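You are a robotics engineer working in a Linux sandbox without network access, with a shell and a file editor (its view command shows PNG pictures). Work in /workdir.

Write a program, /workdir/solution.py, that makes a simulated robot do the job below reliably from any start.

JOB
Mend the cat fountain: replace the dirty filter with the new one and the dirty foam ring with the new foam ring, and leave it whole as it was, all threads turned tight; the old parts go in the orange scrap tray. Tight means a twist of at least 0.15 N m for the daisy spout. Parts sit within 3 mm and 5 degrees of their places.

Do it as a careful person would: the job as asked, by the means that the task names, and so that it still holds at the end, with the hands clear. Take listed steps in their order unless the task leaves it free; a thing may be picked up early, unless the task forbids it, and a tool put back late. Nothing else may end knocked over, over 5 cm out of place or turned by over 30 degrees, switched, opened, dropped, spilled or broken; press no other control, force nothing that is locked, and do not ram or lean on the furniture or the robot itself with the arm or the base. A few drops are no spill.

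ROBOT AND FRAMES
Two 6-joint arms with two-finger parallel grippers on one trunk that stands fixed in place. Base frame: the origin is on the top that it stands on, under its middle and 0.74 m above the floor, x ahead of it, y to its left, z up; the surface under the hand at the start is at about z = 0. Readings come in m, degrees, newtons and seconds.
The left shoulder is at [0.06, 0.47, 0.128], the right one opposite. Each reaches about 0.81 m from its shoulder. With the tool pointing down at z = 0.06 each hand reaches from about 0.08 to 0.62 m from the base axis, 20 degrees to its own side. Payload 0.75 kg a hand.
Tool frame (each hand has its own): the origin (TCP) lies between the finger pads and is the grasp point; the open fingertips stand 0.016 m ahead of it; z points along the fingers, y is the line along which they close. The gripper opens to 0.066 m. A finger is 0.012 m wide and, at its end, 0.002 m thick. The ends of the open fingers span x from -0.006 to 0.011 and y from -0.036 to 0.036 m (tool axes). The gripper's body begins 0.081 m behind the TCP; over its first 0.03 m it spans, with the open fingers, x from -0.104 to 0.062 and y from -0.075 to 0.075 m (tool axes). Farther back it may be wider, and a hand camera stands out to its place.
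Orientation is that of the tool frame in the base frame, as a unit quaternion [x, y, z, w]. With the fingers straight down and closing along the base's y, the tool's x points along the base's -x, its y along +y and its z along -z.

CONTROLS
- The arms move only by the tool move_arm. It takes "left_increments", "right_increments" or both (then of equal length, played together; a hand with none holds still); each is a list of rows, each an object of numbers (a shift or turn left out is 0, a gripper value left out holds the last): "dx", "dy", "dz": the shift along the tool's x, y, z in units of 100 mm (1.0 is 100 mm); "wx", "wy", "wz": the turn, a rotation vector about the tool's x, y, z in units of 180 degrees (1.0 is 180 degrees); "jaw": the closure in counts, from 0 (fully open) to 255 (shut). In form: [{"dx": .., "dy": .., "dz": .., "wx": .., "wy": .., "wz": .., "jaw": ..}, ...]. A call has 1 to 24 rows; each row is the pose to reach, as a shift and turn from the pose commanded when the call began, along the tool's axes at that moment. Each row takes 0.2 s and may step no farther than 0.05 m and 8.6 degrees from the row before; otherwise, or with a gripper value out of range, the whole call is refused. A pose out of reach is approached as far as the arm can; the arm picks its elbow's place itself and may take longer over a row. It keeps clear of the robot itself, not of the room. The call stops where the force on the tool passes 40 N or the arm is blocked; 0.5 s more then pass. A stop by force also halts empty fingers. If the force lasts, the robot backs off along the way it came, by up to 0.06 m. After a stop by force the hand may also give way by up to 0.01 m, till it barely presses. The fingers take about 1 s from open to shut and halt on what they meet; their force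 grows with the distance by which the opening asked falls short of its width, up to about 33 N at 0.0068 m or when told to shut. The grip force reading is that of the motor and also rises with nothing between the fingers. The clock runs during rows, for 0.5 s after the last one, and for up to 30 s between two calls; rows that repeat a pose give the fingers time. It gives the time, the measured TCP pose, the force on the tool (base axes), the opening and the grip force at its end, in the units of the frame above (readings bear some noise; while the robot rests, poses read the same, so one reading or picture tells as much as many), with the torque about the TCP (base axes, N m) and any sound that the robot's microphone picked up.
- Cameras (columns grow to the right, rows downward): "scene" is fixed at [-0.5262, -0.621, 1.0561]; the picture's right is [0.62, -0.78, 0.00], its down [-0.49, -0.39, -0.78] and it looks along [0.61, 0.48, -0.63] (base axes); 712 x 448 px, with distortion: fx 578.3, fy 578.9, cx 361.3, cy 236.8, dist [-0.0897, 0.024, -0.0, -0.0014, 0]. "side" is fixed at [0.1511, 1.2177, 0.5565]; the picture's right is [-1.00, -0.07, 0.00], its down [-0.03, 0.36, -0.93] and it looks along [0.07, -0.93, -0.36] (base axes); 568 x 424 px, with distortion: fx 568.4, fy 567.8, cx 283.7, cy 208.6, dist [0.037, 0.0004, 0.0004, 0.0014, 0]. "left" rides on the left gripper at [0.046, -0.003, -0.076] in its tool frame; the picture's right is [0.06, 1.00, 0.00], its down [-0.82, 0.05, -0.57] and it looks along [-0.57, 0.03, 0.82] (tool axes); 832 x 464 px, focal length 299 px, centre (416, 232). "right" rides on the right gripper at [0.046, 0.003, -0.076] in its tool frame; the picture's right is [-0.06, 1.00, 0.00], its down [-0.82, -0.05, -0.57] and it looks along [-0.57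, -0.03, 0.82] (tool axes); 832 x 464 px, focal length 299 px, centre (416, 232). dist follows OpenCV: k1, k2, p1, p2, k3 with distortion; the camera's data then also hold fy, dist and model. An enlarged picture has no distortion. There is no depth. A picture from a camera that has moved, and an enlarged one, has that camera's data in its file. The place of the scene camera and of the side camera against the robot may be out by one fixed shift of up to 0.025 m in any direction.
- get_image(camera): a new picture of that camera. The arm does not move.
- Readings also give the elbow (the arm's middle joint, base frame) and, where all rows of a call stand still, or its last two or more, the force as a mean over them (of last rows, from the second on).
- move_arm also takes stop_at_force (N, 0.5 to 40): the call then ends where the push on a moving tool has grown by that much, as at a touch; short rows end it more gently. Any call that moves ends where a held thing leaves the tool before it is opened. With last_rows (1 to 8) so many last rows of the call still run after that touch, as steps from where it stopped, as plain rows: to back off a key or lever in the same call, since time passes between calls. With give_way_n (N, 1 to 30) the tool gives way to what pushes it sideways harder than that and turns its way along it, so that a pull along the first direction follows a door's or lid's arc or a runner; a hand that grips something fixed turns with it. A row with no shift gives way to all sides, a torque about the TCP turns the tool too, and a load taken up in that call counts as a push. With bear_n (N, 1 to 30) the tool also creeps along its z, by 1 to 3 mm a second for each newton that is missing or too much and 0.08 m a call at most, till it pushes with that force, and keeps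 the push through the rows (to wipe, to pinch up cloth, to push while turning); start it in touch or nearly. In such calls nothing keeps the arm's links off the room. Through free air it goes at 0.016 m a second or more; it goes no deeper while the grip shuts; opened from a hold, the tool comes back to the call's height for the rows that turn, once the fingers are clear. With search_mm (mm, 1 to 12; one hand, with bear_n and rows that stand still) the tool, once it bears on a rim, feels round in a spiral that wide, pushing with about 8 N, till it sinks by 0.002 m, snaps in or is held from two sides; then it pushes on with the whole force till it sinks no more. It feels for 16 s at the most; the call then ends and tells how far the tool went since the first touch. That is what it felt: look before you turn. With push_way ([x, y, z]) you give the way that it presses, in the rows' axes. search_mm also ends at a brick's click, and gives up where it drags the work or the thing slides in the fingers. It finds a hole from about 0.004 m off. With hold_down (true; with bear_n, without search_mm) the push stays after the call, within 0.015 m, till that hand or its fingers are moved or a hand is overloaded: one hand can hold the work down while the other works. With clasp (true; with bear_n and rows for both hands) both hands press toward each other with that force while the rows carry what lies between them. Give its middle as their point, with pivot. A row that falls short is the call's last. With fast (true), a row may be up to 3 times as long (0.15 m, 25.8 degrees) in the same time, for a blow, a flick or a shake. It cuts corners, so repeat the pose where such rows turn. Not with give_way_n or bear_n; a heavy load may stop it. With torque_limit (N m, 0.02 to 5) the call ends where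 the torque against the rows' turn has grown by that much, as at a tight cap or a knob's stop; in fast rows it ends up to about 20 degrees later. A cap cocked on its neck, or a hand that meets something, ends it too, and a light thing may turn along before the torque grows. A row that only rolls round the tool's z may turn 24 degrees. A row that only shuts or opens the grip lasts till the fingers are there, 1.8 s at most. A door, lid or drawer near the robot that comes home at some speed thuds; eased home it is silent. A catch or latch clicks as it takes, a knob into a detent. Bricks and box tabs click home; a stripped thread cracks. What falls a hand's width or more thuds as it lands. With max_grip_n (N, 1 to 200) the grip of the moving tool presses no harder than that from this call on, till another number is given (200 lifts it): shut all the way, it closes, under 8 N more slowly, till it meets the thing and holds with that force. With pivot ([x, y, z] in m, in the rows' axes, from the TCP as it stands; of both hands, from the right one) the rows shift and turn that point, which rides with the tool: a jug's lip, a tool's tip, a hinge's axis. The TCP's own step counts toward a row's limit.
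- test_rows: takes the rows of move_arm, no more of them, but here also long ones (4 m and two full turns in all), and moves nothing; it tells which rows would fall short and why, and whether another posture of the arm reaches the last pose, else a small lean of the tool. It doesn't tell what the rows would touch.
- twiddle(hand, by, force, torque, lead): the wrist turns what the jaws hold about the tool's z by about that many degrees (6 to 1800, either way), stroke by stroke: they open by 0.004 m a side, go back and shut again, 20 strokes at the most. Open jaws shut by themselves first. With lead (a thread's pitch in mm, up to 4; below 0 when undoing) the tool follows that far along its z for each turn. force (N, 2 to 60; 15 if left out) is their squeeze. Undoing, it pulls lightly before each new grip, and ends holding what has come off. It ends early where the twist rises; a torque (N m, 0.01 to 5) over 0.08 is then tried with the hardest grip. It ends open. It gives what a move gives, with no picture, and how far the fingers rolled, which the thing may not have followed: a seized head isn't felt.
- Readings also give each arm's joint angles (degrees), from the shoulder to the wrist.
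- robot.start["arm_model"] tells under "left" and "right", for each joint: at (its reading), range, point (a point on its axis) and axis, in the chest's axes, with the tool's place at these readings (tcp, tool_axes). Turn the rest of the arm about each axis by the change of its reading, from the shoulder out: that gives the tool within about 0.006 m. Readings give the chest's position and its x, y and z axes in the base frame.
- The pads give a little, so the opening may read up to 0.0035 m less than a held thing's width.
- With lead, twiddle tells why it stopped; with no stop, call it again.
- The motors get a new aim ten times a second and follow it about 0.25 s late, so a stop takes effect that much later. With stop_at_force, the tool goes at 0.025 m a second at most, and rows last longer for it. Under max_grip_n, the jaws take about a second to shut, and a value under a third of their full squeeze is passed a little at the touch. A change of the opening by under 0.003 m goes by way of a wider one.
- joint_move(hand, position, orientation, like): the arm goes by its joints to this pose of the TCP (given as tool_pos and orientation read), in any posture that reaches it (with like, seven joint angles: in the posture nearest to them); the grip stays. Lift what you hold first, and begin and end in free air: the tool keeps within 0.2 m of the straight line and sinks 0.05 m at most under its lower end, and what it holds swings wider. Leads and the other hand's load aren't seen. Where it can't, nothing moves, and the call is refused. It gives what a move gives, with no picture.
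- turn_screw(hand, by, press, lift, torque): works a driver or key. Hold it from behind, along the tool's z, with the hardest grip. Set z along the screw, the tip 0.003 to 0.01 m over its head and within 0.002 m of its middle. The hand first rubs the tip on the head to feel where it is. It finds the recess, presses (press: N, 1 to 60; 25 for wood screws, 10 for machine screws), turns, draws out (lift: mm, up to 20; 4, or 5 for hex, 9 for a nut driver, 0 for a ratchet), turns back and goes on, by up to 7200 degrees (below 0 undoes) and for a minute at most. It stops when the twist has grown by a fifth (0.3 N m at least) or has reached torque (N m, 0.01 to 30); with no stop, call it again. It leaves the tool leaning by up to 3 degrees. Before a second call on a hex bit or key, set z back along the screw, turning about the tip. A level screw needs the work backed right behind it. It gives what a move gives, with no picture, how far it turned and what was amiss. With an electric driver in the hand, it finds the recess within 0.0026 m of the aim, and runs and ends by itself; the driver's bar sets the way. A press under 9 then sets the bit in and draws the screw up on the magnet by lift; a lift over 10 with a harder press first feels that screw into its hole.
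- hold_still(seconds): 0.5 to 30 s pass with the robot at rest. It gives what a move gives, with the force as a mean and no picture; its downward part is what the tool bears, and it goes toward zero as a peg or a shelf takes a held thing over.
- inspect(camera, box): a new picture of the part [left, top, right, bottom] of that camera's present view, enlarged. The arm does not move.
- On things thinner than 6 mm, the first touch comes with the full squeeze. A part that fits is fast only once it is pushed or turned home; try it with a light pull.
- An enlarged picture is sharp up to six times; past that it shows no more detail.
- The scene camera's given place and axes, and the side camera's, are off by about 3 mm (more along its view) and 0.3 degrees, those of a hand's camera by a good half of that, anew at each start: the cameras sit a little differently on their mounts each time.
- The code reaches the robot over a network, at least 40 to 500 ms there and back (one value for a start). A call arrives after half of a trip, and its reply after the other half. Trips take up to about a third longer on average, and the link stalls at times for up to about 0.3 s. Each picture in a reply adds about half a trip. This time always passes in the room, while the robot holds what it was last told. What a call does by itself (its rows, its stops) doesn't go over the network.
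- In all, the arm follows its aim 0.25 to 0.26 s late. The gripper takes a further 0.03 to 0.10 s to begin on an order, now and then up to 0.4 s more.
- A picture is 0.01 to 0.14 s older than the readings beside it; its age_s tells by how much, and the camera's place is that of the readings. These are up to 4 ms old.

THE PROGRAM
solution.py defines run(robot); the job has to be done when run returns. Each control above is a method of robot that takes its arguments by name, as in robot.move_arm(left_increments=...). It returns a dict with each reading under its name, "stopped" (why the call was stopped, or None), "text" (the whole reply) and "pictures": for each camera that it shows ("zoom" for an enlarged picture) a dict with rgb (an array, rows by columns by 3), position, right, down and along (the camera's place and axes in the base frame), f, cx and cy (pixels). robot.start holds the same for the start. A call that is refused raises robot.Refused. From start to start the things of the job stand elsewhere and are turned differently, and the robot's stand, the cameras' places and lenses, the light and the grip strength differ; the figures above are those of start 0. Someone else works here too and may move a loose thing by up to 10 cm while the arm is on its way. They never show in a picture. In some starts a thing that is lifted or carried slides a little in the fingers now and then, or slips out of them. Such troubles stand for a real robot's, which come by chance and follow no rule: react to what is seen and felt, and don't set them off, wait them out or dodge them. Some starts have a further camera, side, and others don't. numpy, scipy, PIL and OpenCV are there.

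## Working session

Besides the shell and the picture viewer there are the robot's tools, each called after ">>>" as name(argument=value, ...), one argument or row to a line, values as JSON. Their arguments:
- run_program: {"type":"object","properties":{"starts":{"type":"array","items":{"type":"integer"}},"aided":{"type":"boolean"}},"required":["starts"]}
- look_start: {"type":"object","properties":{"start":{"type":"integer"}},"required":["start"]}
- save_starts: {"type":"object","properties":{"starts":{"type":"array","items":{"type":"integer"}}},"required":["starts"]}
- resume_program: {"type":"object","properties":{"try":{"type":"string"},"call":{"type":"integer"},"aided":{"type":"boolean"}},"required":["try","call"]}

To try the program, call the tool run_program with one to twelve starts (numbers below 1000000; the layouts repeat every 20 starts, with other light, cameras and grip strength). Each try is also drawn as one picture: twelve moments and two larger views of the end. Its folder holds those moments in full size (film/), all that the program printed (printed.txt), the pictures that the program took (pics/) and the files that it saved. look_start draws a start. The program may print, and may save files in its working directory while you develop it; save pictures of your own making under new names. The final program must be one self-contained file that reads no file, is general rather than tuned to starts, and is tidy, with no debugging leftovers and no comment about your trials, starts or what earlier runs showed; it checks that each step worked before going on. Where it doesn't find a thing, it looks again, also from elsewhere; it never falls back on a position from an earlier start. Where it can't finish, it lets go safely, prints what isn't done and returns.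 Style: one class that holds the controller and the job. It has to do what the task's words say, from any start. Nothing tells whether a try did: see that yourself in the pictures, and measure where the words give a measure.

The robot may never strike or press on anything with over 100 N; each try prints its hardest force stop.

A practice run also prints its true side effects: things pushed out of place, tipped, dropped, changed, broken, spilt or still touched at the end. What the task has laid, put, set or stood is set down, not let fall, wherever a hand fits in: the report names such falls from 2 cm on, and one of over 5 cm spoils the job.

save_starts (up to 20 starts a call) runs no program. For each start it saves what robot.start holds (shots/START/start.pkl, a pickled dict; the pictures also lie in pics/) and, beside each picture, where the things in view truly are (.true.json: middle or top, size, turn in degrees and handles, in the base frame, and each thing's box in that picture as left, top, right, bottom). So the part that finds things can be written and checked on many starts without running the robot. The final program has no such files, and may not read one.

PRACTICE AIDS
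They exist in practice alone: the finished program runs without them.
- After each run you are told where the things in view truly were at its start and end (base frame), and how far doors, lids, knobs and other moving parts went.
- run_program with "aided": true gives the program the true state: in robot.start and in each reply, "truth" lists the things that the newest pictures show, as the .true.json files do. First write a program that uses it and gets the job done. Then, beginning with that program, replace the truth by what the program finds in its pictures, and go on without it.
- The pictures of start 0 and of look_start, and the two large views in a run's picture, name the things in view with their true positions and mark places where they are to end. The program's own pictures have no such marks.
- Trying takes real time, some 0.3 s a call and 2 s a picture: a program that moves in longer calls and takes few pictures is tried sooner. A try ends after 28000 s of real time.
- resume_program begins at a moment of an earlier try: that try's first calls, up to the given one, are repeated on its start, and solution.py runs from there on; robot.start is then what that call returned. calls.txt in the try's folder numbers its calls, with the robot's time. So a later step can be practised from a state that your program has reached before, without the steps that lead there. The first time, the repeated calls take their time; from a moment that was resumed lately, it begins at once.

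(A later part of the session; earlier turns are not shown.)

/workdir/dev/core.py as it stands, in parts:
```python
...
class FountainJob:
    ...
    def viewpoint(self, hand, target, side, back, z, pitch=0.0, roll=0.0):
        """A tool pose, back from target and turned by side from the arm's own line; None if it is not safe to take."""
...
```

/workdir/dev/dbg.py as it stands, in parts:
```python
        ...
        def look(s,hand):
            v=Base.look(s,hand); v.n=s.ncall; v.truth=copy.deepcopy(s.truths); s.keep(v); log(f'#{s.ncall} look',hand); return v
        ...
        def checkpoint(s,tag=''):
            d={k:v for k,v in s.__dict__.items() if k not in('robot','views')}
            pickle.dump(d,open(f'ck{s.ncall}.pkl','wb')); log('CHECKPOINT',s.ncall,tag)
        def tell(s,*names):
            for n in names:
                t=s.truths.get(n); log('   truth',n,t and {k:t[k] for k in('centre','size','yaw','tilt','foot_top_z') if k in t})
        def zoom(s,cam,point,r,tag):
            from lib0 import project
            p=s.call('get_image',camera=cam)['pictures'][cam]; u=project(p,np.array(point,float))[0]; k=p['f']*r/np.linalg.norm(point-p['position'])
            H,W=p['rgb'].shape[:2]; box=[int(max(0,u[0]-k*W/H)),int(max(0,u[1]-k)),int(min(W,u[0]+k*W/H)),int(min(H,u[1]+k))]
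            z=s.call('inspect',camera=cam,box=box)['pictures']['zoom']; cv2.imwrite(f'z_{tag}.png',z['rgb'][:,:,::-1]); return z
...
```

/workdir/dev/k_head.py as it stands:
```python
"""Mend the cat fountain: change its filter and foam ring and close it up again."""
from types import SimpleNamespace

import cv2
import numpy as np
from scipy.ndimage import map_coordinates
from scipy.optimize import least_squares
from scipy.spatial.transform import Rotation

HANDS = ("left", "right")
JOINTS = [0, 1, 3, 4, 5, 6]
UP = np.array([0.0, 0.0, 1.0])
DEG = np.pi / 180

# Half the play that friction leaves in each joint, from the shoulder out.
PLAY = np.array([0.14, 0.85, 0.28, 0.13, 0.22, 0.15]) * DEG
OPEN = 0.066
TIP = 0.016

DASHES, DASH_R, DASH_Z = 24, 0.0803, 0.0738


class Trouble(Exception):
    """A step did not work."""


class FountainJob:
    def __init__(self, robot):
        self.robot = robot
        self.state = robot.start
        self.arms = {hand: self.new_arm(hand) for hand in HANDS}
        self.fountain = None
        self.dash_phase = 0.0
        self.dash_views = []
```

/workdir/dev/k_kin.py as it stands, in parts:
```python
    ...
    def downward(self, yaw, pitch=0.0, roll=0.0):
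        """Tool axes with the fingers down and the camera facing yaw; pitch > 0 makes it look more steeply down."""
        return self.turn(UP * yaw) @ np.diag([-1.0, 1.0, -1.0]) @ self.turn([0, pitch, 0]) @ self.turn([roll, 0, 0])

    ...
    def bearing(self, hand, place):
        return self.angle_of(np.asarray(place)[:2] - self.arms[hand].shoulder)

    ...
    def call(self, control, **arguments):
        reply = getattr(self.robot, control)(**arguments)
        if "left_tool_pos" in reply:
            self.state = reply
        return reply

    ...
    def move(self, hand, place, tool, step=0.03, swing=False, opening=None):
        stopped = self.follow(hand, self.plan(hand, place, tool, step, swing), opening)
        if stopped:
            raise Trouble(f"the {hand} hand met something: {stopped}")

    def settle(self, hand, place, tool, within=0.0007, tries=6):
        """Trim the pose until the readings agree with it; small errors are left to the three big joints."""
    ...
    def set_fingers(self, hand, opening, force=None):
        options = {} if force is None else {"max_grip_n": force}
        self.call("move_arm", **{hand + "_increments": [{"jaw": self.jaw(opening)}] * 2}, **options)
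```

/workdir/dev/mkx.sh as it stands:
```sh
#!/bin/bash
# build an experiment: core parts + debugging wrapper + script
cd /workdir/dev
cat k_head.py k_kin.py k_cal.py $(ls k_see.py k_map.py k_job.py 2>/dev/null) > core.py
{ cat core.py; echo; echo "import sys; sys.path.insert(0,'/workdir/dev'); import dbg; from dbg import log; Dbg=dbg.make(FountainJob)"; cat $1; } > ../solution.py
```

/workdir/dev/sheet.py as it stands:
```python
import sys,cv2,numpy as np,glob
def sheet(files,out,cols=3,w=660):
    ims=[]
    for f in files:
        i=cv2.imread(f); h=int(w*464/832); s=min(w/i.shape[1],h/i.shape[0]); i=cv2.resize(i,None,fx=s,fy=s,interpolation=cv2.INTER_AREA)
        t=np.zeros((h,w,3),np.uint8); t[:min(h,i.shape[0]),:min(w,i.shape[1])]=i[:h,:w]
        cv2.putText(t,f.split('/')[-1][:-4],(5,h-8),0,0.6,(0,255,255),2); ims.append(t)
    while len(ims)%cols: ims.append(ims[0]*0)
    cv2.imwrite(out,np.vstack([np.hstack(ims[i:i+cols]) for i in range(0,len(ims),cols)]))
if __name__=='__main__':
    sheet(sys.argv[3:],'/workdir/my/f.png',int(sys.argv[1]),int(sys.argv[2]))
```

```bash
cd /workdir; R=runs/007_start3; cat $R/dbg.txt | sed -e "s/move_arm {'\(.\)[a-z]*_increments': /mv \1/" -e "s/'size': [^]]*], //" | cut -c1-150; python3 dev/sheet.py 2 800 $R/z_b.png $R/z_c.png $(ls $R/v/*.png | tail -2)
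```

```text
#44 t=66 mv l9} p [238.3  98.7 141.2] tilt [ 0.1 -0.2] yaw -217 F [0.0, -0.8, -5.7] Mz 0.03 gap 66.1 0.1 
#45 t=66 mv l1} p [235.1  99.4 136.8] tilt [-0.4  0.4] yaw -218 F [0.6, -0.5, 4.9] Mz 0.02 gap 66.1 0.3 
#46 t=67 mv l1} p [235.3  99.4 132.8] tilt [-0.5  0.9] yaw -218 F [-6.1, 11.7, -1.3] Mz 0.04 gap 66.1 0.0 
#47 t=68 mv l1} p [237.7  97.9 132.9] tilt [-0.2  0.3] yaw -217 F [5.8, -11.9, 1.5] Mz -0.04 gap 66.1 0.1 
#48 t=69 mv l1} p [237.7  98.3 136. ] tilt [ 0.1 -0.3] yaw -217 F [6.0, -13.4, 1.9] Mz -0.03 gap 66.1 0.0 
#49 t=70 mv l1} p [237.2  99.3 136.2] tilt [ 0.1 -0.3] yaw -217 F [8.4, -12.3, 2.5] Mz -0.04 gap 66.1 0.0 
#50 t=71 mv l1} p [235.4  98.7 136.3] tilt [ 0.2 -0.4] yaw -217 F [1.0, 0.2, -0.5] Mz 0.0 gap 66.1 0.0 
#51 t=72 mv l2, 'max_grip_n': 15} p [235.8  98.8 136.4] tilt [ 0.4 -0.2] yaw -217 F [1.0, -2.4, 2.7] Mz -0.04 gap 53.9 12.8 
#52 t=77 mv l21} p [236.5  97.  137.2] tilt [ 0.2 -0.6] yaw -117 F [-2.2, 6.2, 0.0] Mz -0.06 gap 53.9 16.3 
#53 t=82 mv l21} p [237.8  99.2 138.1] tilt [-0.  0.] yaw -17 F [-1.6, 7.4, -0.2] Mz -0.03 gap 53.9 16.0 
#54 t=87 mv l21} p [236.  100.5 138.8] tilt [-0.5  0.4] yaw 84 F [2.0, 1.1, 0.6] Mz -0.08 gap 53.4 14.9 
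#55 look left
   truth daisy spout {'centre': [0.237, 0.095, 0.114], 'yaw': -146.0, 'tilt': 0, 'foot_top_z': [0.084, 0.144]}
   truth cat fountain {'centre': [0.237, 0.095, 0.047], 'yaw': -87.0, 'tilt': 0, 'foot_top_z': [0.0, 0.094]}
CHECKPOINT 55 
#56 t=88 mv l2} p [235.6  97.6 138.7] tilt [-0.3 -0.1] yaw 83 F [4.4, -8.8, 1.7] Mz 0.01 gap 66.0 0.1 
#57 t=91 mv l9} p [234.   97.7 138.9] tilt [-0.3 -0.1] yaw -75 F [0.5, 1.5, -2.4] Mz 0.01 gap 66.0 0.1 
#58 t=93 mv l8} p [234.1  97.6 139.3] tilt [-0.3 -0.1] yaw -217 F [1.1, 0.1, -2.0] Mz 0.06 gap 66.0 0.0 
#59 t=94 mv l1} p [236.6  98.5 139.1] tilt [-0.2 -0.1] yaw -217 F [-1.5, 2.1, 1.6] Mz 0.06 gap 66.0 0.0 
#60 t=96 mv l2, 'max_grip_n': 15} p [237.   98.6 139. ] tilt [-0.2 -0.1] yaw -217 F [-5.1, 7.5, 0.3] Mz 0.03 gap 53.3 16.4 
#61 t=100 mv l21} p [236.9 100.3 139.7] tilt [-0.1  0.3] yaw -118 F [-1.1, 5.2, 0.1] Mz -0.08 gap 53.3 16.4 
#62 t=105 mv l21} p [235.3  99.5 140.4] tilt [-0.4  0.3] yaw -17 F [0.0, 1.3, 1.7] Mz -0.03 gap 53.3 16.1 
#63 t=110 mv l21} p [235.9  97.9 141.2] tilt [ 0.1 -0.3] yaw 83 F [5.8, -9.3, 3.8] Mz -0.07 gap 53.3 16.4 
#64 look left
   truth daisy spout {'centre': [0.237, 0.095, 0.116], 'yaw': 155.0, 'tilt': 0, 'foot_top_z': [0.087, 0.146]}
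   truth cat fountain {'centre': [0.237, 0.095, 0.047], 'yaw': -87.0, 'tilt': 0, 'foot_top_z': [0.0, 0.094]}
CHECKPOINT 64 
#65 t=112 mv l2} p [236.6  97.  141.2] tilt [ 0.5 -0.6] yaw 83 F [5.1, -10.4, 0.7] Mz -0.04 gap 66.0 0.0 
#66 t=114 mv l9} p [236.4  97.4 141.5] tilt [ 0.4 -0.5] yaw -76 F [1.3, -1.3, -3.2] Mz 0.03 gap 66.0 0.0 
#67 t=116 mv l8} p [236.6  97.6 142.3] tilt [ 0.4 -0.4] yaw -217 F [-1.5, 1.1, -4.8] Mz 0.01 gap 66.0 0.1 
#68 t=117 mv l1} p [236.7  97.6 142.1] tilt [ 0.4 -0.5] yaw -218 F [2.6, -5.6, 3.5] Mz 0.0 gap 66.0 0.0 
#69 t=118 mv l1} p [235.7  99.6 140.1] tilt [ 0.3 -0. ] yaw -218 F [-0.7, 0.1, -0.8] Mz -0.01 gap 66.0 0.1 
#70 t=119 mv l1} p [235.9  99.6 140. ] tilt [ 0.3 -0. ] yaw -218 F [-5.7, 10.9, -2.5] Mz 0.03 gap 66.0 0.1 
#71 t=120 mv l1} p [236.8  98.  139.8] tilt [ 0.3 -0.1] yaw -218 F [-6.2, 11.0, -2.5] Mz 0.1 gap 66.0 0.0 
#72 t=120 mv l1} p [237.4  97.5 140.2] tilt [ 0.3 -0.4] yaw -218 F [4.3, -13.3, 1.9] Mz 0.04 gap 66.0 0.1 
#73 t=121 mv l1} p [236.6  99.1 140.3] tilt [ 0.2 -0.2] yaw -218 F [5.9, -13.3, -0.2] Mz -0.01 gap 66.0 0.1 
#74 t=123 mv l2, 'max_grip_n': 15} p [235.9  99.3 140.5] tilt [ 0.2 -0.2] yaw -218 F [4.7, -12.2, -0.2] Mz 0.0 gap 53.5 13.1 
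#75 t=128 mv l21} p [236.2  99.3 141.4] tilt [-0.2  0.3] yaw -118 F [-7.0, 13.5, 0.5] Mz -0.06 gap 53.5 12.4 
#76 t=133 mv l21} p [236.6  98.9 142.3] tilt [-0.   0.1] yaw -18 F [2.8, -4.3, -4.3] Mz -0.03 gap 53.5 12.9 
#77 t=138 mv l21} p [236.6  99.1 143.1] tilt [0. 0.] yaw 82 F [0.0, 1.6, -11.1] Mz -0.01 gap 53.5 12.3 
#78 look left
   truth daisy spout {'centre': [0.238, 0.095, 0.119], 'yaw': 95.0, 'tilt': 0, 'foot_top_z': [0.089, 0.149]}
   truth cat fountain {'centre': [0.238, 0.095, 0.047], 'yaw': -87.0, 'tilt': 0, 'foot_top_z': [0.0, 0.094]}
CHECKPOINT 78 
#79 t=139 mv l2} p [236.6  98.4 144.4] tilt [ 0.1 -0.1] yaw 83 F [-0.8, 1.0, -6.5] Mz -0.01 gap 65.8 0.1 
#80 t=142 mv l9} p [237.   98.7 145.1] tilt [ 0.2 -0.2] yaw -76 F [3.1, -6.2, -1.4] Mz 0.04 gap 65.8 0.1 
#81 t=144 mv l8} p [237.2  98.7 145.9] tilt [ 0.3 -0.2] yaw -217 F [3.9, -5.7, -1.2] Mz 0.04 gap 65.8 0.0 
#82 t=145 mv l1} p [236.7  98.2 144.1] tilt [ 0.2 -0.1] yaw -217 F [0.0, 1.8, 3.0] Mz 0.03 gap 65.8 0.0 
#83 t=146 mv l2, 'max_grip_n': 15} p [236.7  98.7 143. ] tilt [0.2 0. ] yaw -218 F [-0.2, 3.4, 4.1] Mz 0.0 gap 53.3 16.1 
#84 t=151 mv l21} p [236.9  99.3 144. ] tilt [-0.1  0.3] yaw -118 F [-5.5, 10.3, -7.8] Mz 0.0 gap 53.3 16.5 
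#85 t=156 mv l21} p [236.5  98.6 144.7] tilt [-0.1 -0. ] yaw -18 F [6.7, -11.8, 2.8] Mz -0.02 gap 53.3 16.6 
#86 t=161 mv l21} p [236.6  99.  146.9] tilt [0.1 0.2] yaw 82 F [-0.6, 1.9, -6.4] Mz -0.03 gap 53.3 16.6 
#87 look left
   truth daisy spout {'centre': [0.238, 0.095, 0.123], 'yaw': 35.0, 'tilt': 1, 'foot_top_z': [0.093, 0.153]}
   truth cat fountain {'centre': [0.238, 0.094, 0.047], 'yaw': -87.0, 'tilt': 0, 'foot_top_z': [0.0, 0.094]}
CHECKPOINT 87 
#88 t=163 mv l2} p [236.5  98.8 147.4] tilt [-0.   0.1] yaw 82 F [1.6, -2.2, -2.4] Mz -0.02 gap 65.9 0.1 
#89 t=165 mv l9} p [236.3  98.4 148. ] tilt [ 0.1 -0.1] yaw -76 F [2.2, -3.5, -2.6] Mz 0.01 gap 65.9 0.0 
#90 t=167 mv l8} p [236.5  98.5 148.5] tilt [ 0.1 -0.1] yaw -217 F [2.0, -2.3, -4.6] Mz -0.02 gap 65.9 0.2 
#91 t=168 mv l1} p [236.7  98.7 145.7] tilt [-0.1  0.2] yaw -218 F [-1.9, 1.4, 2.7] Mz 0.02 gap 65.9 0.2 
#92 t=170 mv l2, 'max_grip_n': 15} p [236.7  98.8 145.2] tilt [-0.1  0.3] yaw -218 F [0.3, -0.4, 7.4] Mz 0.0 gap 53.2 16.3 
#93 t=175 mv l21} p [237.1  98.6 145.8] tilt [-0.2  0.2] yaw -118 F [5.7, -10.9, -0.2] Mz -0.05 gap 53.2 16.1 
#94 t=180 mv l21} p [236.5  98.9 145.9] tilt [0.1 0. ] yaw -18 F [1.5, -3.2, -5.4] Mz -0.01 gap 53.2 16.0 
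#95 t=185 mv l21} p [235.8  99.2 148.3] tilt [-0.3  0. ] yaw 83 F [3.5, -6.2, -2.4] Mz 0.0 gap 53.2 16.2 
#96 look left
   truth daisy spout {'centre': [0.237, 0.095, 0.123], 'yaw': -24.0, 'tilt': 1, 'foot_top_z': [0.093, 0.153]}
   truth cat fountain {'centre': [0.238, 0.094, 0.047], 'yaw': -87.0, 'tilt': 0, 'foot_top_z': [0.0, 0.094]}
CHECKPOINT 96 
#97 t=186 mv l5} p [235.8  98.7 154.5] tilt [-0.2  0. ] yaw 83 F [1.9, -1.5, -7.1] Mz -0.04 gap 53.2 16.6 
#98 look left
   truth daisy spout {'centre': [0.237, 0.094, 0.13], 'yaw': -24.0, 'tilt': 1, 'foot_top_z': [0.1, 0.16]}
   truth cat fountain {'centre': [0.238, 0.094, 0.047], 'yaw': -87.0, 'tilt': 0, 'foot_top_z': [0.0, 0.094]}
#99 t=189 mv l7} p [236.6  98.3 198.8] tilt [0.1 0.1] yaw 83 F [1.0, -0.9, -8.0] Mz -0.02 gap 53.2 15.3 
#100 look left
   truth daisy spout {'centre': [0.238, 0.094, 0.174], 'yaw': -24.0, 'tilt': 0, 'foot_top_z': [0.144, 0.204]}
   truth cat fountain {'centre': [0.238, 0.094, 0.047], 'yaw': -87.0, 'tilt': 0, 'foot_top_z': [0.0, 0.094]}
CHECKPOINT 100 
#102 inspect {'camera': 'side', 'box': [301, 158, 388, 223]} {'6.48 times; it has an f, cx and cy of its own': ''}
#104 inspect {'camera': 'scene', 'box': [286, 167, 403, 240]} {'6.07 times; it has an f, cx and cy of its own': ''}
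```

View /workdir/my/f.png

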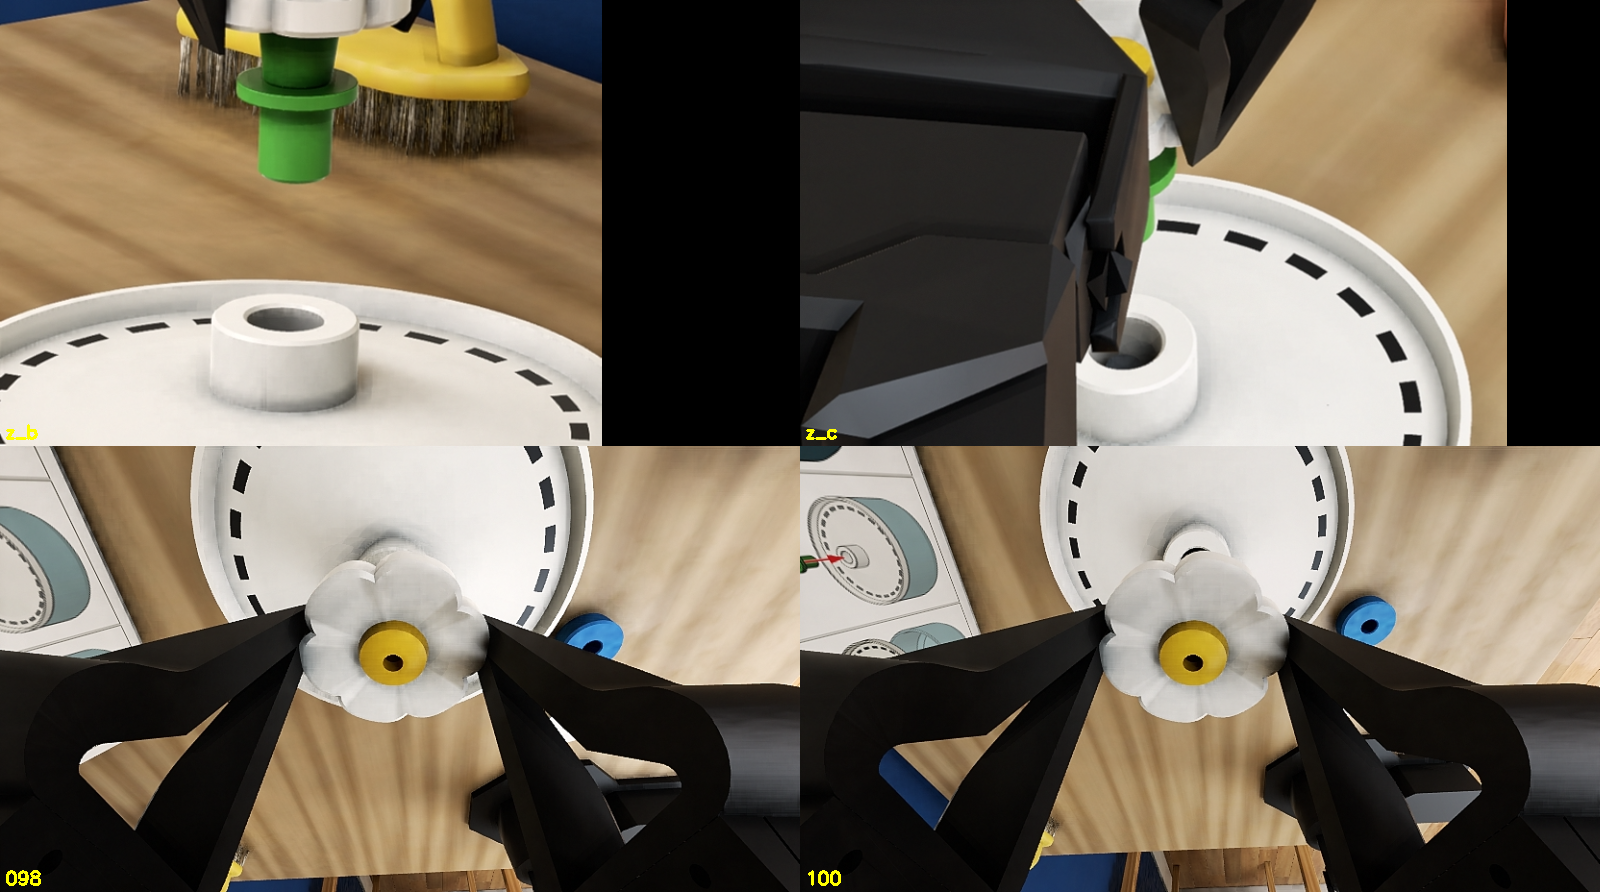

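```bash
cd /workdir/dev; cat > xlib.py <<'E'
def at(s,h,xy,z,yaw=None,step=0.03,swing=False,settle=True,**kw):
    R=s.downward(s.bearing(h,xy) if yaw is None else yaw); p=np.r_[xy,z]
    s.move(h,p,R,step=step,swing=swing,**kw)
    if settle: s.settle(h,p,R,within=0.001,tries=3)
def orbit(s,h,c,zs=(0.16,0.19),back=0.07):
    for side,b,z,pitch in((0,back,zs[1],0),(-50,back+0.03,zs[0],-10),(50,back+0.04,zs[0],-15),(0,0.0,zs[0],15),(0,0.17,zs[0]-0.02,-25)):
        v=s.viewpoint(h,c,side*DEG,b,z,pitch*DEG)
        if v: s.move(h,*v,swing=True); s.call('hold_still',seconds=0.5); s.look(h)
E
cat > x4.py <<'E'
def run(robot):
    s=Dbg(robot,'/workdir/runs/007_start3/ck100.pkl'); h='left'; c=s.arms[h].fountain
    sp=np.array([0.36,0.26]); at(s,h,sp,0.2,swing=True,settle=False); at(s,h,sp,0.062); at(s,h,sp,0.0535,step=0.003,settle=False); s.look(h); s.tell('daisy spout')
    s.set_fingers(h,OPEN); s.look(h); s.tell('daisy spout'); at(s,h,sp,0.2,settle=False); s.look(h); s.tell('daisy spout')
    s.checkpoint()
    orbit(s,h,c)
    at(s,h,c,0.14,swing=True); at(s,h,c,0.106,step=0.01); s.set_fingers(h,0,200); s.look(h); at(s,h,c,0.15,step=0.008,settle=False); s.look(h); s.tell('drinking dish')
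    s.zoom('side',np.r_[c,0.1],0.1,'a')
    dp=np.array([0.33,0.47]); at(s,h,c,0.19,settle=False); at(s,h,dp,0.19,swing=True,settle=False); at(s,h,dp,0.052); at(s,h,dp,0.041,step=0.003,settle=False); s.look(h); s.tell('drinking dish')
    s.set_fingers(h,OPEN); at(s,h,dp,0.19,settle=False); s.look(h); s.tell('drinking dish')
    s.checkpoint()
    orbit(s,h,c); log(list(s.truths)); s.tell(*s.truths)
    s.checkpoint()
E
cat xlib.py x4.py > x.py; ./mkx.sh x.py
cat > lg.sh <<'E'
#!/bin/bash
# compact view of a debug log
cat /workdir/runs/$1*/dbg.txt | grep -v hold_still | sed -e "s/move_arm {'\(.\)[a-z]*_increments': /mv \1/" -e "s/'centre': //" -e "s/'foot_top_z': //" | cut -c1-${2:-160}
E
chmod +x lg.sh
```

```text
(no output)
```

>>> resume_program(
  try="007_start3",
  call=104,
  aided=true,
)

```text
start 3: the program ran to its end; ended at 266 s after 54 calls; force stops 0; side effects: none; picture: runs/008_start3/film.png
truly, at the start (base frame, m): cat fountain middle [0.238, 0.094, 0.047], turned -87.0 degrees; new foam ring middle [0.076, 0.19, 0.009], turned -86.0 degrees; new filter middle [0.068, 0.289, 0.007], turned -86.0 degrees; drinking dish middle [0.238, 0.094, 0.084], turned -87.0 degrees; daisy spout middle [0.238, 0.094, 0.111], turned -87.0 degrees; orange scrap tray top [0.21, -0.26, 0.004], turned -90.0 degrees; leaflet middle [0.54, 0.017, 0.133], turned -102.0 degrees; orange scrap tray middle [0.21, -0.26, 0.013], turned -90.0 degrees; small scrubbing brush middle [0.579, 0.503, 0.042], turned -75.0 degrees
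truly, at the end (base frame, m): cat fountain middle [0.238, 0.094, 0.047], turned -87.0 degrees; new foam ring middle [0.076, 0.19, 0.009], turned -86.0 degrees; new filter middle [0.068, 0.289, 0.007], turned -86.0 degrees; filter cage middle [0.238, 0.094, 0.057], turned -87.0 degrees; drinking dish middle [0.337, 0.464, 0.02], turned -22.0 degrees; daisy spout middle [0.362, 0.254, 0.03], turned -143.0 degrees; dirty filter middle [0.238, 0.094, 0.055], turned -87.0 degrees; dirty foam ring middle [0.238, 0.094, 0.039], turned -87.0 degrees; orange scrap tray top [0.21, -0.26, 0.004], turned -90.0 degrees; orange scrap tray middle [0.21, -0.26, 0.013], turned -90.0 degrees; watering can middle [0.59, -0.46, 0.106], turned -90.0 degrees; leaflet middle [0.54, 0.017, 0.133], turned -102.0 degrees
```

```bash
cd /workdir; ls; ls dev runs runs/008_start3 runs/008_start3/v; cat dev/k_head.py dev/k_kin.py
```

```text
dev
my
pics
runs
shots
solution.py
start0
dev:
__pycache__
a1.py
a2.py
a3.py
a4.py
a5.py
a6.py
a7.py
a8.py
an.py
cal.pkl
core.py
dbg.py
e1.py
e2.py
k_cal.py
k_head.py
k_kin.py
lg.sh
lib0.py
mk.sh
mkx.sh
prof.py
sheet.py
x.py
x1.py
x2.py
x3.py
x4.py
xlib.py

runs:
002_start1
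003_start3
004_start11
004_start19
004_start26
004_start6
005_start3
006_start3
006_start30
007_start3
008_start3

runs/008_start3:
calls.txt
ck109.pkl
ck142.pkl
ck154.pkl
dbg.txt
film
film.png
pics
printed.txt
solution.py
v
z_a.png

runs/008_start3/v:
105.pkl
105.png
107.pkl
107.png
109.pkl
109.png
112.pkl
112.png
115.pkl
115.png
118.pkl
118.png
121.pkl
121.png
129.pkl
129.png
131.pkl
131.png
139.pkl
139.png
142.pkl
142.png
145.pkl
145.png
148.pkl
148.png
151.pkl
151.png
154.pkl
154.png
"""Mend the cat fountain: change its filter and foam ring and close it up again."""
from types import SimpleNamespace

import cv2
import numpy as np
from scipy.ndimage import map_coordinates
from scipy.optimize import least_squares
from scipy.spatial.transform import Rotation

HANDS = ("left", "right")
JOINTS = [0, 1, 3, 4, 5, 6]
UP = np.array([0.0, 0.0, 1.0])
DEG = np.pi / 180

# Half the play that friction leaves in each joint, from the shoulder out.
PLAY = np.array([0.14, 0.85, 0.28, 0.13, 0.22, 0.15]) * DEG
OPEN = 0.066
TIP = 0.016

DASHES, DASH_R, DASH_Z = 24, 0.0803, 0.0738


class Trouble(Exception):
    """A step did not work."""


class FountainJob:
    def __init__(self, robot):
        self.robot = robot
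        self.state = robot.start
        self.arms = {hand: self.new_arm(hand) for hand in HANDS}
        self.fountain = None
        self.dash_phase = 0.0
        self.dash_views = []

    # ---------------------------------------------------------------- kinematics

    @staticmethod
    def turn(vector):
        return cv2.Rodrigues(np.asarray(vector, float))[0]

    @staticmethod
    def turn_of(matrix):
        return Rotation.from_matrix(matrix).as_rotvec()

    @staticmethod
    def heading(angle):
        return np.array([np.cos(angle), np.sin(angle)])

    @staticmethod
    def angle_of(vector):
        return np.arctan2(vector[1], vector[0])

    @staticmethod
    def wrap(angle):
        return (angle + np.pi) % (2 * np.pi) - np.pi

    def downward(self, yaw, pitch=0.0, roll=0.0):
        """Tool axes with the fingers down and the camera facing yaw; pitch > 0 makes it look more steeply down."""
        return self.turn(UP * yaw) @ np.diag([-1.0, 1.0, -1.0]) @ self.turn([0, pitch, 0]) @ self.turn([roll, 0, 0])

    def new_arm(self, hand):
        model = self.state["arm_model"][hand]
        chest = np.array(self.state["chest position"])
        axes = np.array(model["axis"])[JOINTS]
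        picture = self.state["pictures"][hand]
        tcp = np.array(model["tcp"]) + chest
        tool = Rotation.from_matrix(np.array(model["tool_axes"]).T).as_matrix()
        points = np.array(model["point"])[JOINTS] + chest
        return SimpleNamespace(
            at=np.array(model["at"])[JOINTS] * DEG, limits=np.array(model["range"])[JOINTS] * DEG,
            axes=axes / np.linalg.norm(axes, axis=1)[:, None], points=points, shoulder=points[1, :2],
            tcp=tcp, tool=tool, mount=(tool.T @ (picture["position"] - tcp), self.picture_axes(picture) @ tool),
            offsets=np.zeros(6), mount_error=np.zeros(6), slack=np.zeros(6), calibrated=False)

    def chain(self, hand, q):
        """Tool place and axes, and each joint's axis and a point on it, at joint angles q."""
        arm = self.arms[hand]
        rotation, shift = np.eye(3), np.zeros(3)
        axes, points = np.empty((6, 3)), np.empty((6, 3))
        for i in range(6):
            axes[i], points[i] = rotation @ arm.axes[i], rotation @ arm.points[i] + shift
            rotation = rotation @ self.turn(arm.axes[i] * (q[i] - arm.at[i]))
            shift = points[i] - rotation @ arm.points[i]
        return rotation @ arm.tcp + shift, rotation @ arm.tool, axes, points

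    def solve(self, hand, place, tool, q=None):
        """Joint angles that give this tool pose, or None."""
        arm = self.arms[hand]
        if q is None:
            q = np.array([self.angle_of(place[:2] - arm.shoulder) * arm.axes[0, 2], 0, 90 * DEG, 0, 90 * DEG, 0])
            _, have, axes, _ = self.chain(hand, q)
            q[5] = np.arctan2(np.cross(have[:, 1], tool[:, 1]) @ axes[5], have[:, 1] @ tool[:, 1])
        for _ in range(30):
            at, have, axes, points = self.chain(hand, q)
            miss = np.r_[place - at, cv2.Rodrigues(tool @ have.T)[0].ravel()]
            if np.abs(miss).max() < 2e-5:
                return q
            jacobian = np.vstack([np.cross(axes, at - points).T, axes.T])
            step = np.linalg.solve(jacobian.T @ jacobian + 1e-7 * np.eye(6), jacobian.T @ miss)
            q = q + step * min(1.0, 0.5 / np.abs(step).max())
        return None

    def joints_for(self, hand, place, tool, near=None, spare=2 * DEG):
        """Motor angles that truly put the tool there, or None where it is out of reach."""
        arm = self.arms[hand]
        q = self.solve(hand, np.asarray(place, float), tool, None if near is None else near + arm.offsets)
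        if q is None:
            return None
        q = q - arm.offsets
        inside = (q > arm.limits[:, 0] + spare).all() and (q < arm.limits[:, 1] - spare).all()
        return q if inside and q[2] > 10 * DEG + spare and abs(q[3]) < 80 * DEG else None

    def joints(self, hand):
        """Motor angles now; the pose reading gives them more finely than their own readings."""
        rough = np.array(self.state[hand + "_joint angles"])[JOINTS] * DEG
        tool = Rotation.from_quat(self.state[hand + "_orientation"]).as_matrix()
        fine = self.solve(hand, np.array(self.state[hand + "_tool_pos"]), tool, rough)
        return fine if fine is not None and np.abs(fine - rough).max() < DEG else rough

    def pose(self, hand):
        """Where the tool truly is."""
        return self.chain(hand, self.joints(hand) + self.arms[hand].offsets)[:2]

    def yaw(self, hand):
        return self.angle_of(self.pose(hand)[1][:, 1]) - np.pi / 2

    def bearing(self, hand, place):
        return self.angle_of(np.asarray(place)[:2] - self.arms[hand].shoulder)

    def gap(self, hand):
        return self.state[hand + "_finger_gap"]

    # ---------------------------------------------------------------- motion

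    def call(self, control, **arguments):
        reply = getattr(self.robot, control)(**arguments)
        if "left_tool_pos" in reply:
            self.state = reply
        return reply

    def follow(self, hand, path, opening=None, **options):
        """Drive the motors through these angles, leading each by its play. Gives the reason for a stop, if any."""
        arm = self.arms[hand]
        last = self.joints(hand)
        place, tool = self.chain(hand, last + arm.slack)[:2]
        aims = []
        for q in path:
            arm.slack = np.clip(arm.slack + (q - last) / (0.06 * DEG) * PLAY, -PLAY, PLAY)
            aims.append(self.chain(hand, q + arm.slack)[:2])
            last = q
        calls = -(-len(aims) // 24)
        for part in np.array_split(np.arange(len(aims)), calls):
            rows = []
            for i in part:
                shift = tool.T @ (aims[i][0] - place) * 10
                roll = self.turn_of(tool.T @ aims[i][1]) / np.pi
                rows.append(dict(zip(("dx", "dy", "dz", "wx", "wy", "wz"), np.r_[shift, roll].tolist())))
                if opening is not None:
                    rows[-1]["jaw"] = self.jaw(opening)
            stopped = self.call("move_arm", **{hand + "_increments": rows}, **options)["stopped"]
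            if stopped:
                arm.slack = np.zeros(6)
                return stopped
            place, tool = aims[part[-1]]
        arm.slack = np.clip(last + arm.slack - self.joints(hand), -PLAY, PLAY)
        return None

    @staticmethod
    def jaw(opening):
        return int(round(255 * np.clip(1 - opening / OPEN, 0, 1)))

    def plan(self, hand, place, tool, step=0.03, swing=False):
        """Motor angles along a straight line to the pose, or (swing) along an arc round the shoulder."""
        arm, q = self.arms[hand], self.joints(hand)
        start, start_tool = self.pose(hand)
        place = np.asarray(place, float)
        sweep = self.wrap(self.bearing(hand, place) - self.bearing(hand, start)) if swing else 0.0
        centre = np.r_[arm.shoulder, 0]
        back = self.turn(-UP * sweep)
        end, end_tool = centre + back @ (place - centre), back @ tool
        goal = self.joints_for(hand, place, tool, spare=0)
        if goal is None:
            raise Trouble(f"a pose is out of the {hand} arm's reach")
        spin = (goal[5] - q[5]) * np.sign(arm.axes[5] @ arm.tool[:, 2])
        rest = self.turn_of((start_tool @ self.turn(UP * spin)).T @ end_tool)
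        radius = max(np.linalg.norm(p[:2] - arm.shoulder) for p in (start, place))
        length = np.hypot(np.linalg.norm(end - start), sweep * radius)
        angle = max(abs(spin + rest[2] - sweep), abs(sweep) / 2) + np.linalg.norm(rest[:2])
        count = int(np.ceil(max(length / step, angle / (5.5 * DEG), 1)))
        pace = np.ones(count) if count < 3 else np.r_[0.4, np.ones(count - 1), 0.45, 0.15]
        path = []
        for s in np.cumsum(pace) / pace.sum():
            round_z = self.turn(UP * sweep * s)
            q = self.joints_for(hand, centre + round_z @ (start + s * (end - start) - centre),
                                round_z @ start_tool @ self.turn(UP * spin * s) @ self.turn(rest * s), q, spare=-DEG)
            if q is None:
                raise Trouble(f"a path leaves the {hand} arm's reach")
            path.append(q)
        return path

    def move(self, hand, place, tool, step=0.03, swing=False, opening=None):
        stopped = self.follow(hand, self.plan(hand, place, tool, step, swing), opening)
        if stopped:
            raise Trouble(f"the {hand} hand met something: {stopped}")

    def settle(self, hand, place, tool, within=0.0007, tries=6):
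        """Trim the pose until the readings agree with it; small errors are left to the three big joints."""
        for _ in range(tries):
            q = self.joints(hand)
            at, have, axes, points = self.chain(hand, q + self.arms[hand].offsets)
            upright = np.linalg.norm(self.turn_of(have.T @ tool) * [1, 1, 0.3]) < 0.9 * DEG
            if upright and np.linalg.norm((place - at) * [1, 1, 0.6]) < within:
                return
            if upright:
                q[:3] += np.linalg.solve(np.cross(axes[:3], at - points[:3]).T, place - at)
                self.follow(hand, [q])
            else:
                self.move(hand, place, tool)

    def roll(self, hand, angle, step=18 * DEG, **options):
        """Turn the wrist alone, about the tool's z (clockwise from above). Gives the reason for a stop, if any."""
        rows = max(1, int(np.ceil(abs(angle) / step)))
        for part in np.array_split(np.arange(rows), max(-(-rows // 24), int(abs(angle) / 2.8) + 1)):
            turns = [{"wz": (i + 1) * angle / rows / np.pi} for i in range(len(part))]
            stopped = self.call("move_arm", **{hand + "_increments": turns}, **options)["stopped"]
            if stopped:
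                self.arms[hand].slack = np.zeros(6)
                return stopped
        return None

    def wrist(self, hand):
        """The wrist's angle about the tool's z; 0 is the middle of its range."""
        arm = self.arms[hand]
        return self.joints(hand)[5] * np.sign(arm.axes[5] @ arm.tool[:, 2])

    def set_fingers(self, hand, opening, force=None):
        options = {} if force is None else {"max_grip_n": force}
        self.call("move_arm", **{hand + "_increments": [{"jaw": self.jaw(opening)}] * 2}, **options)
```

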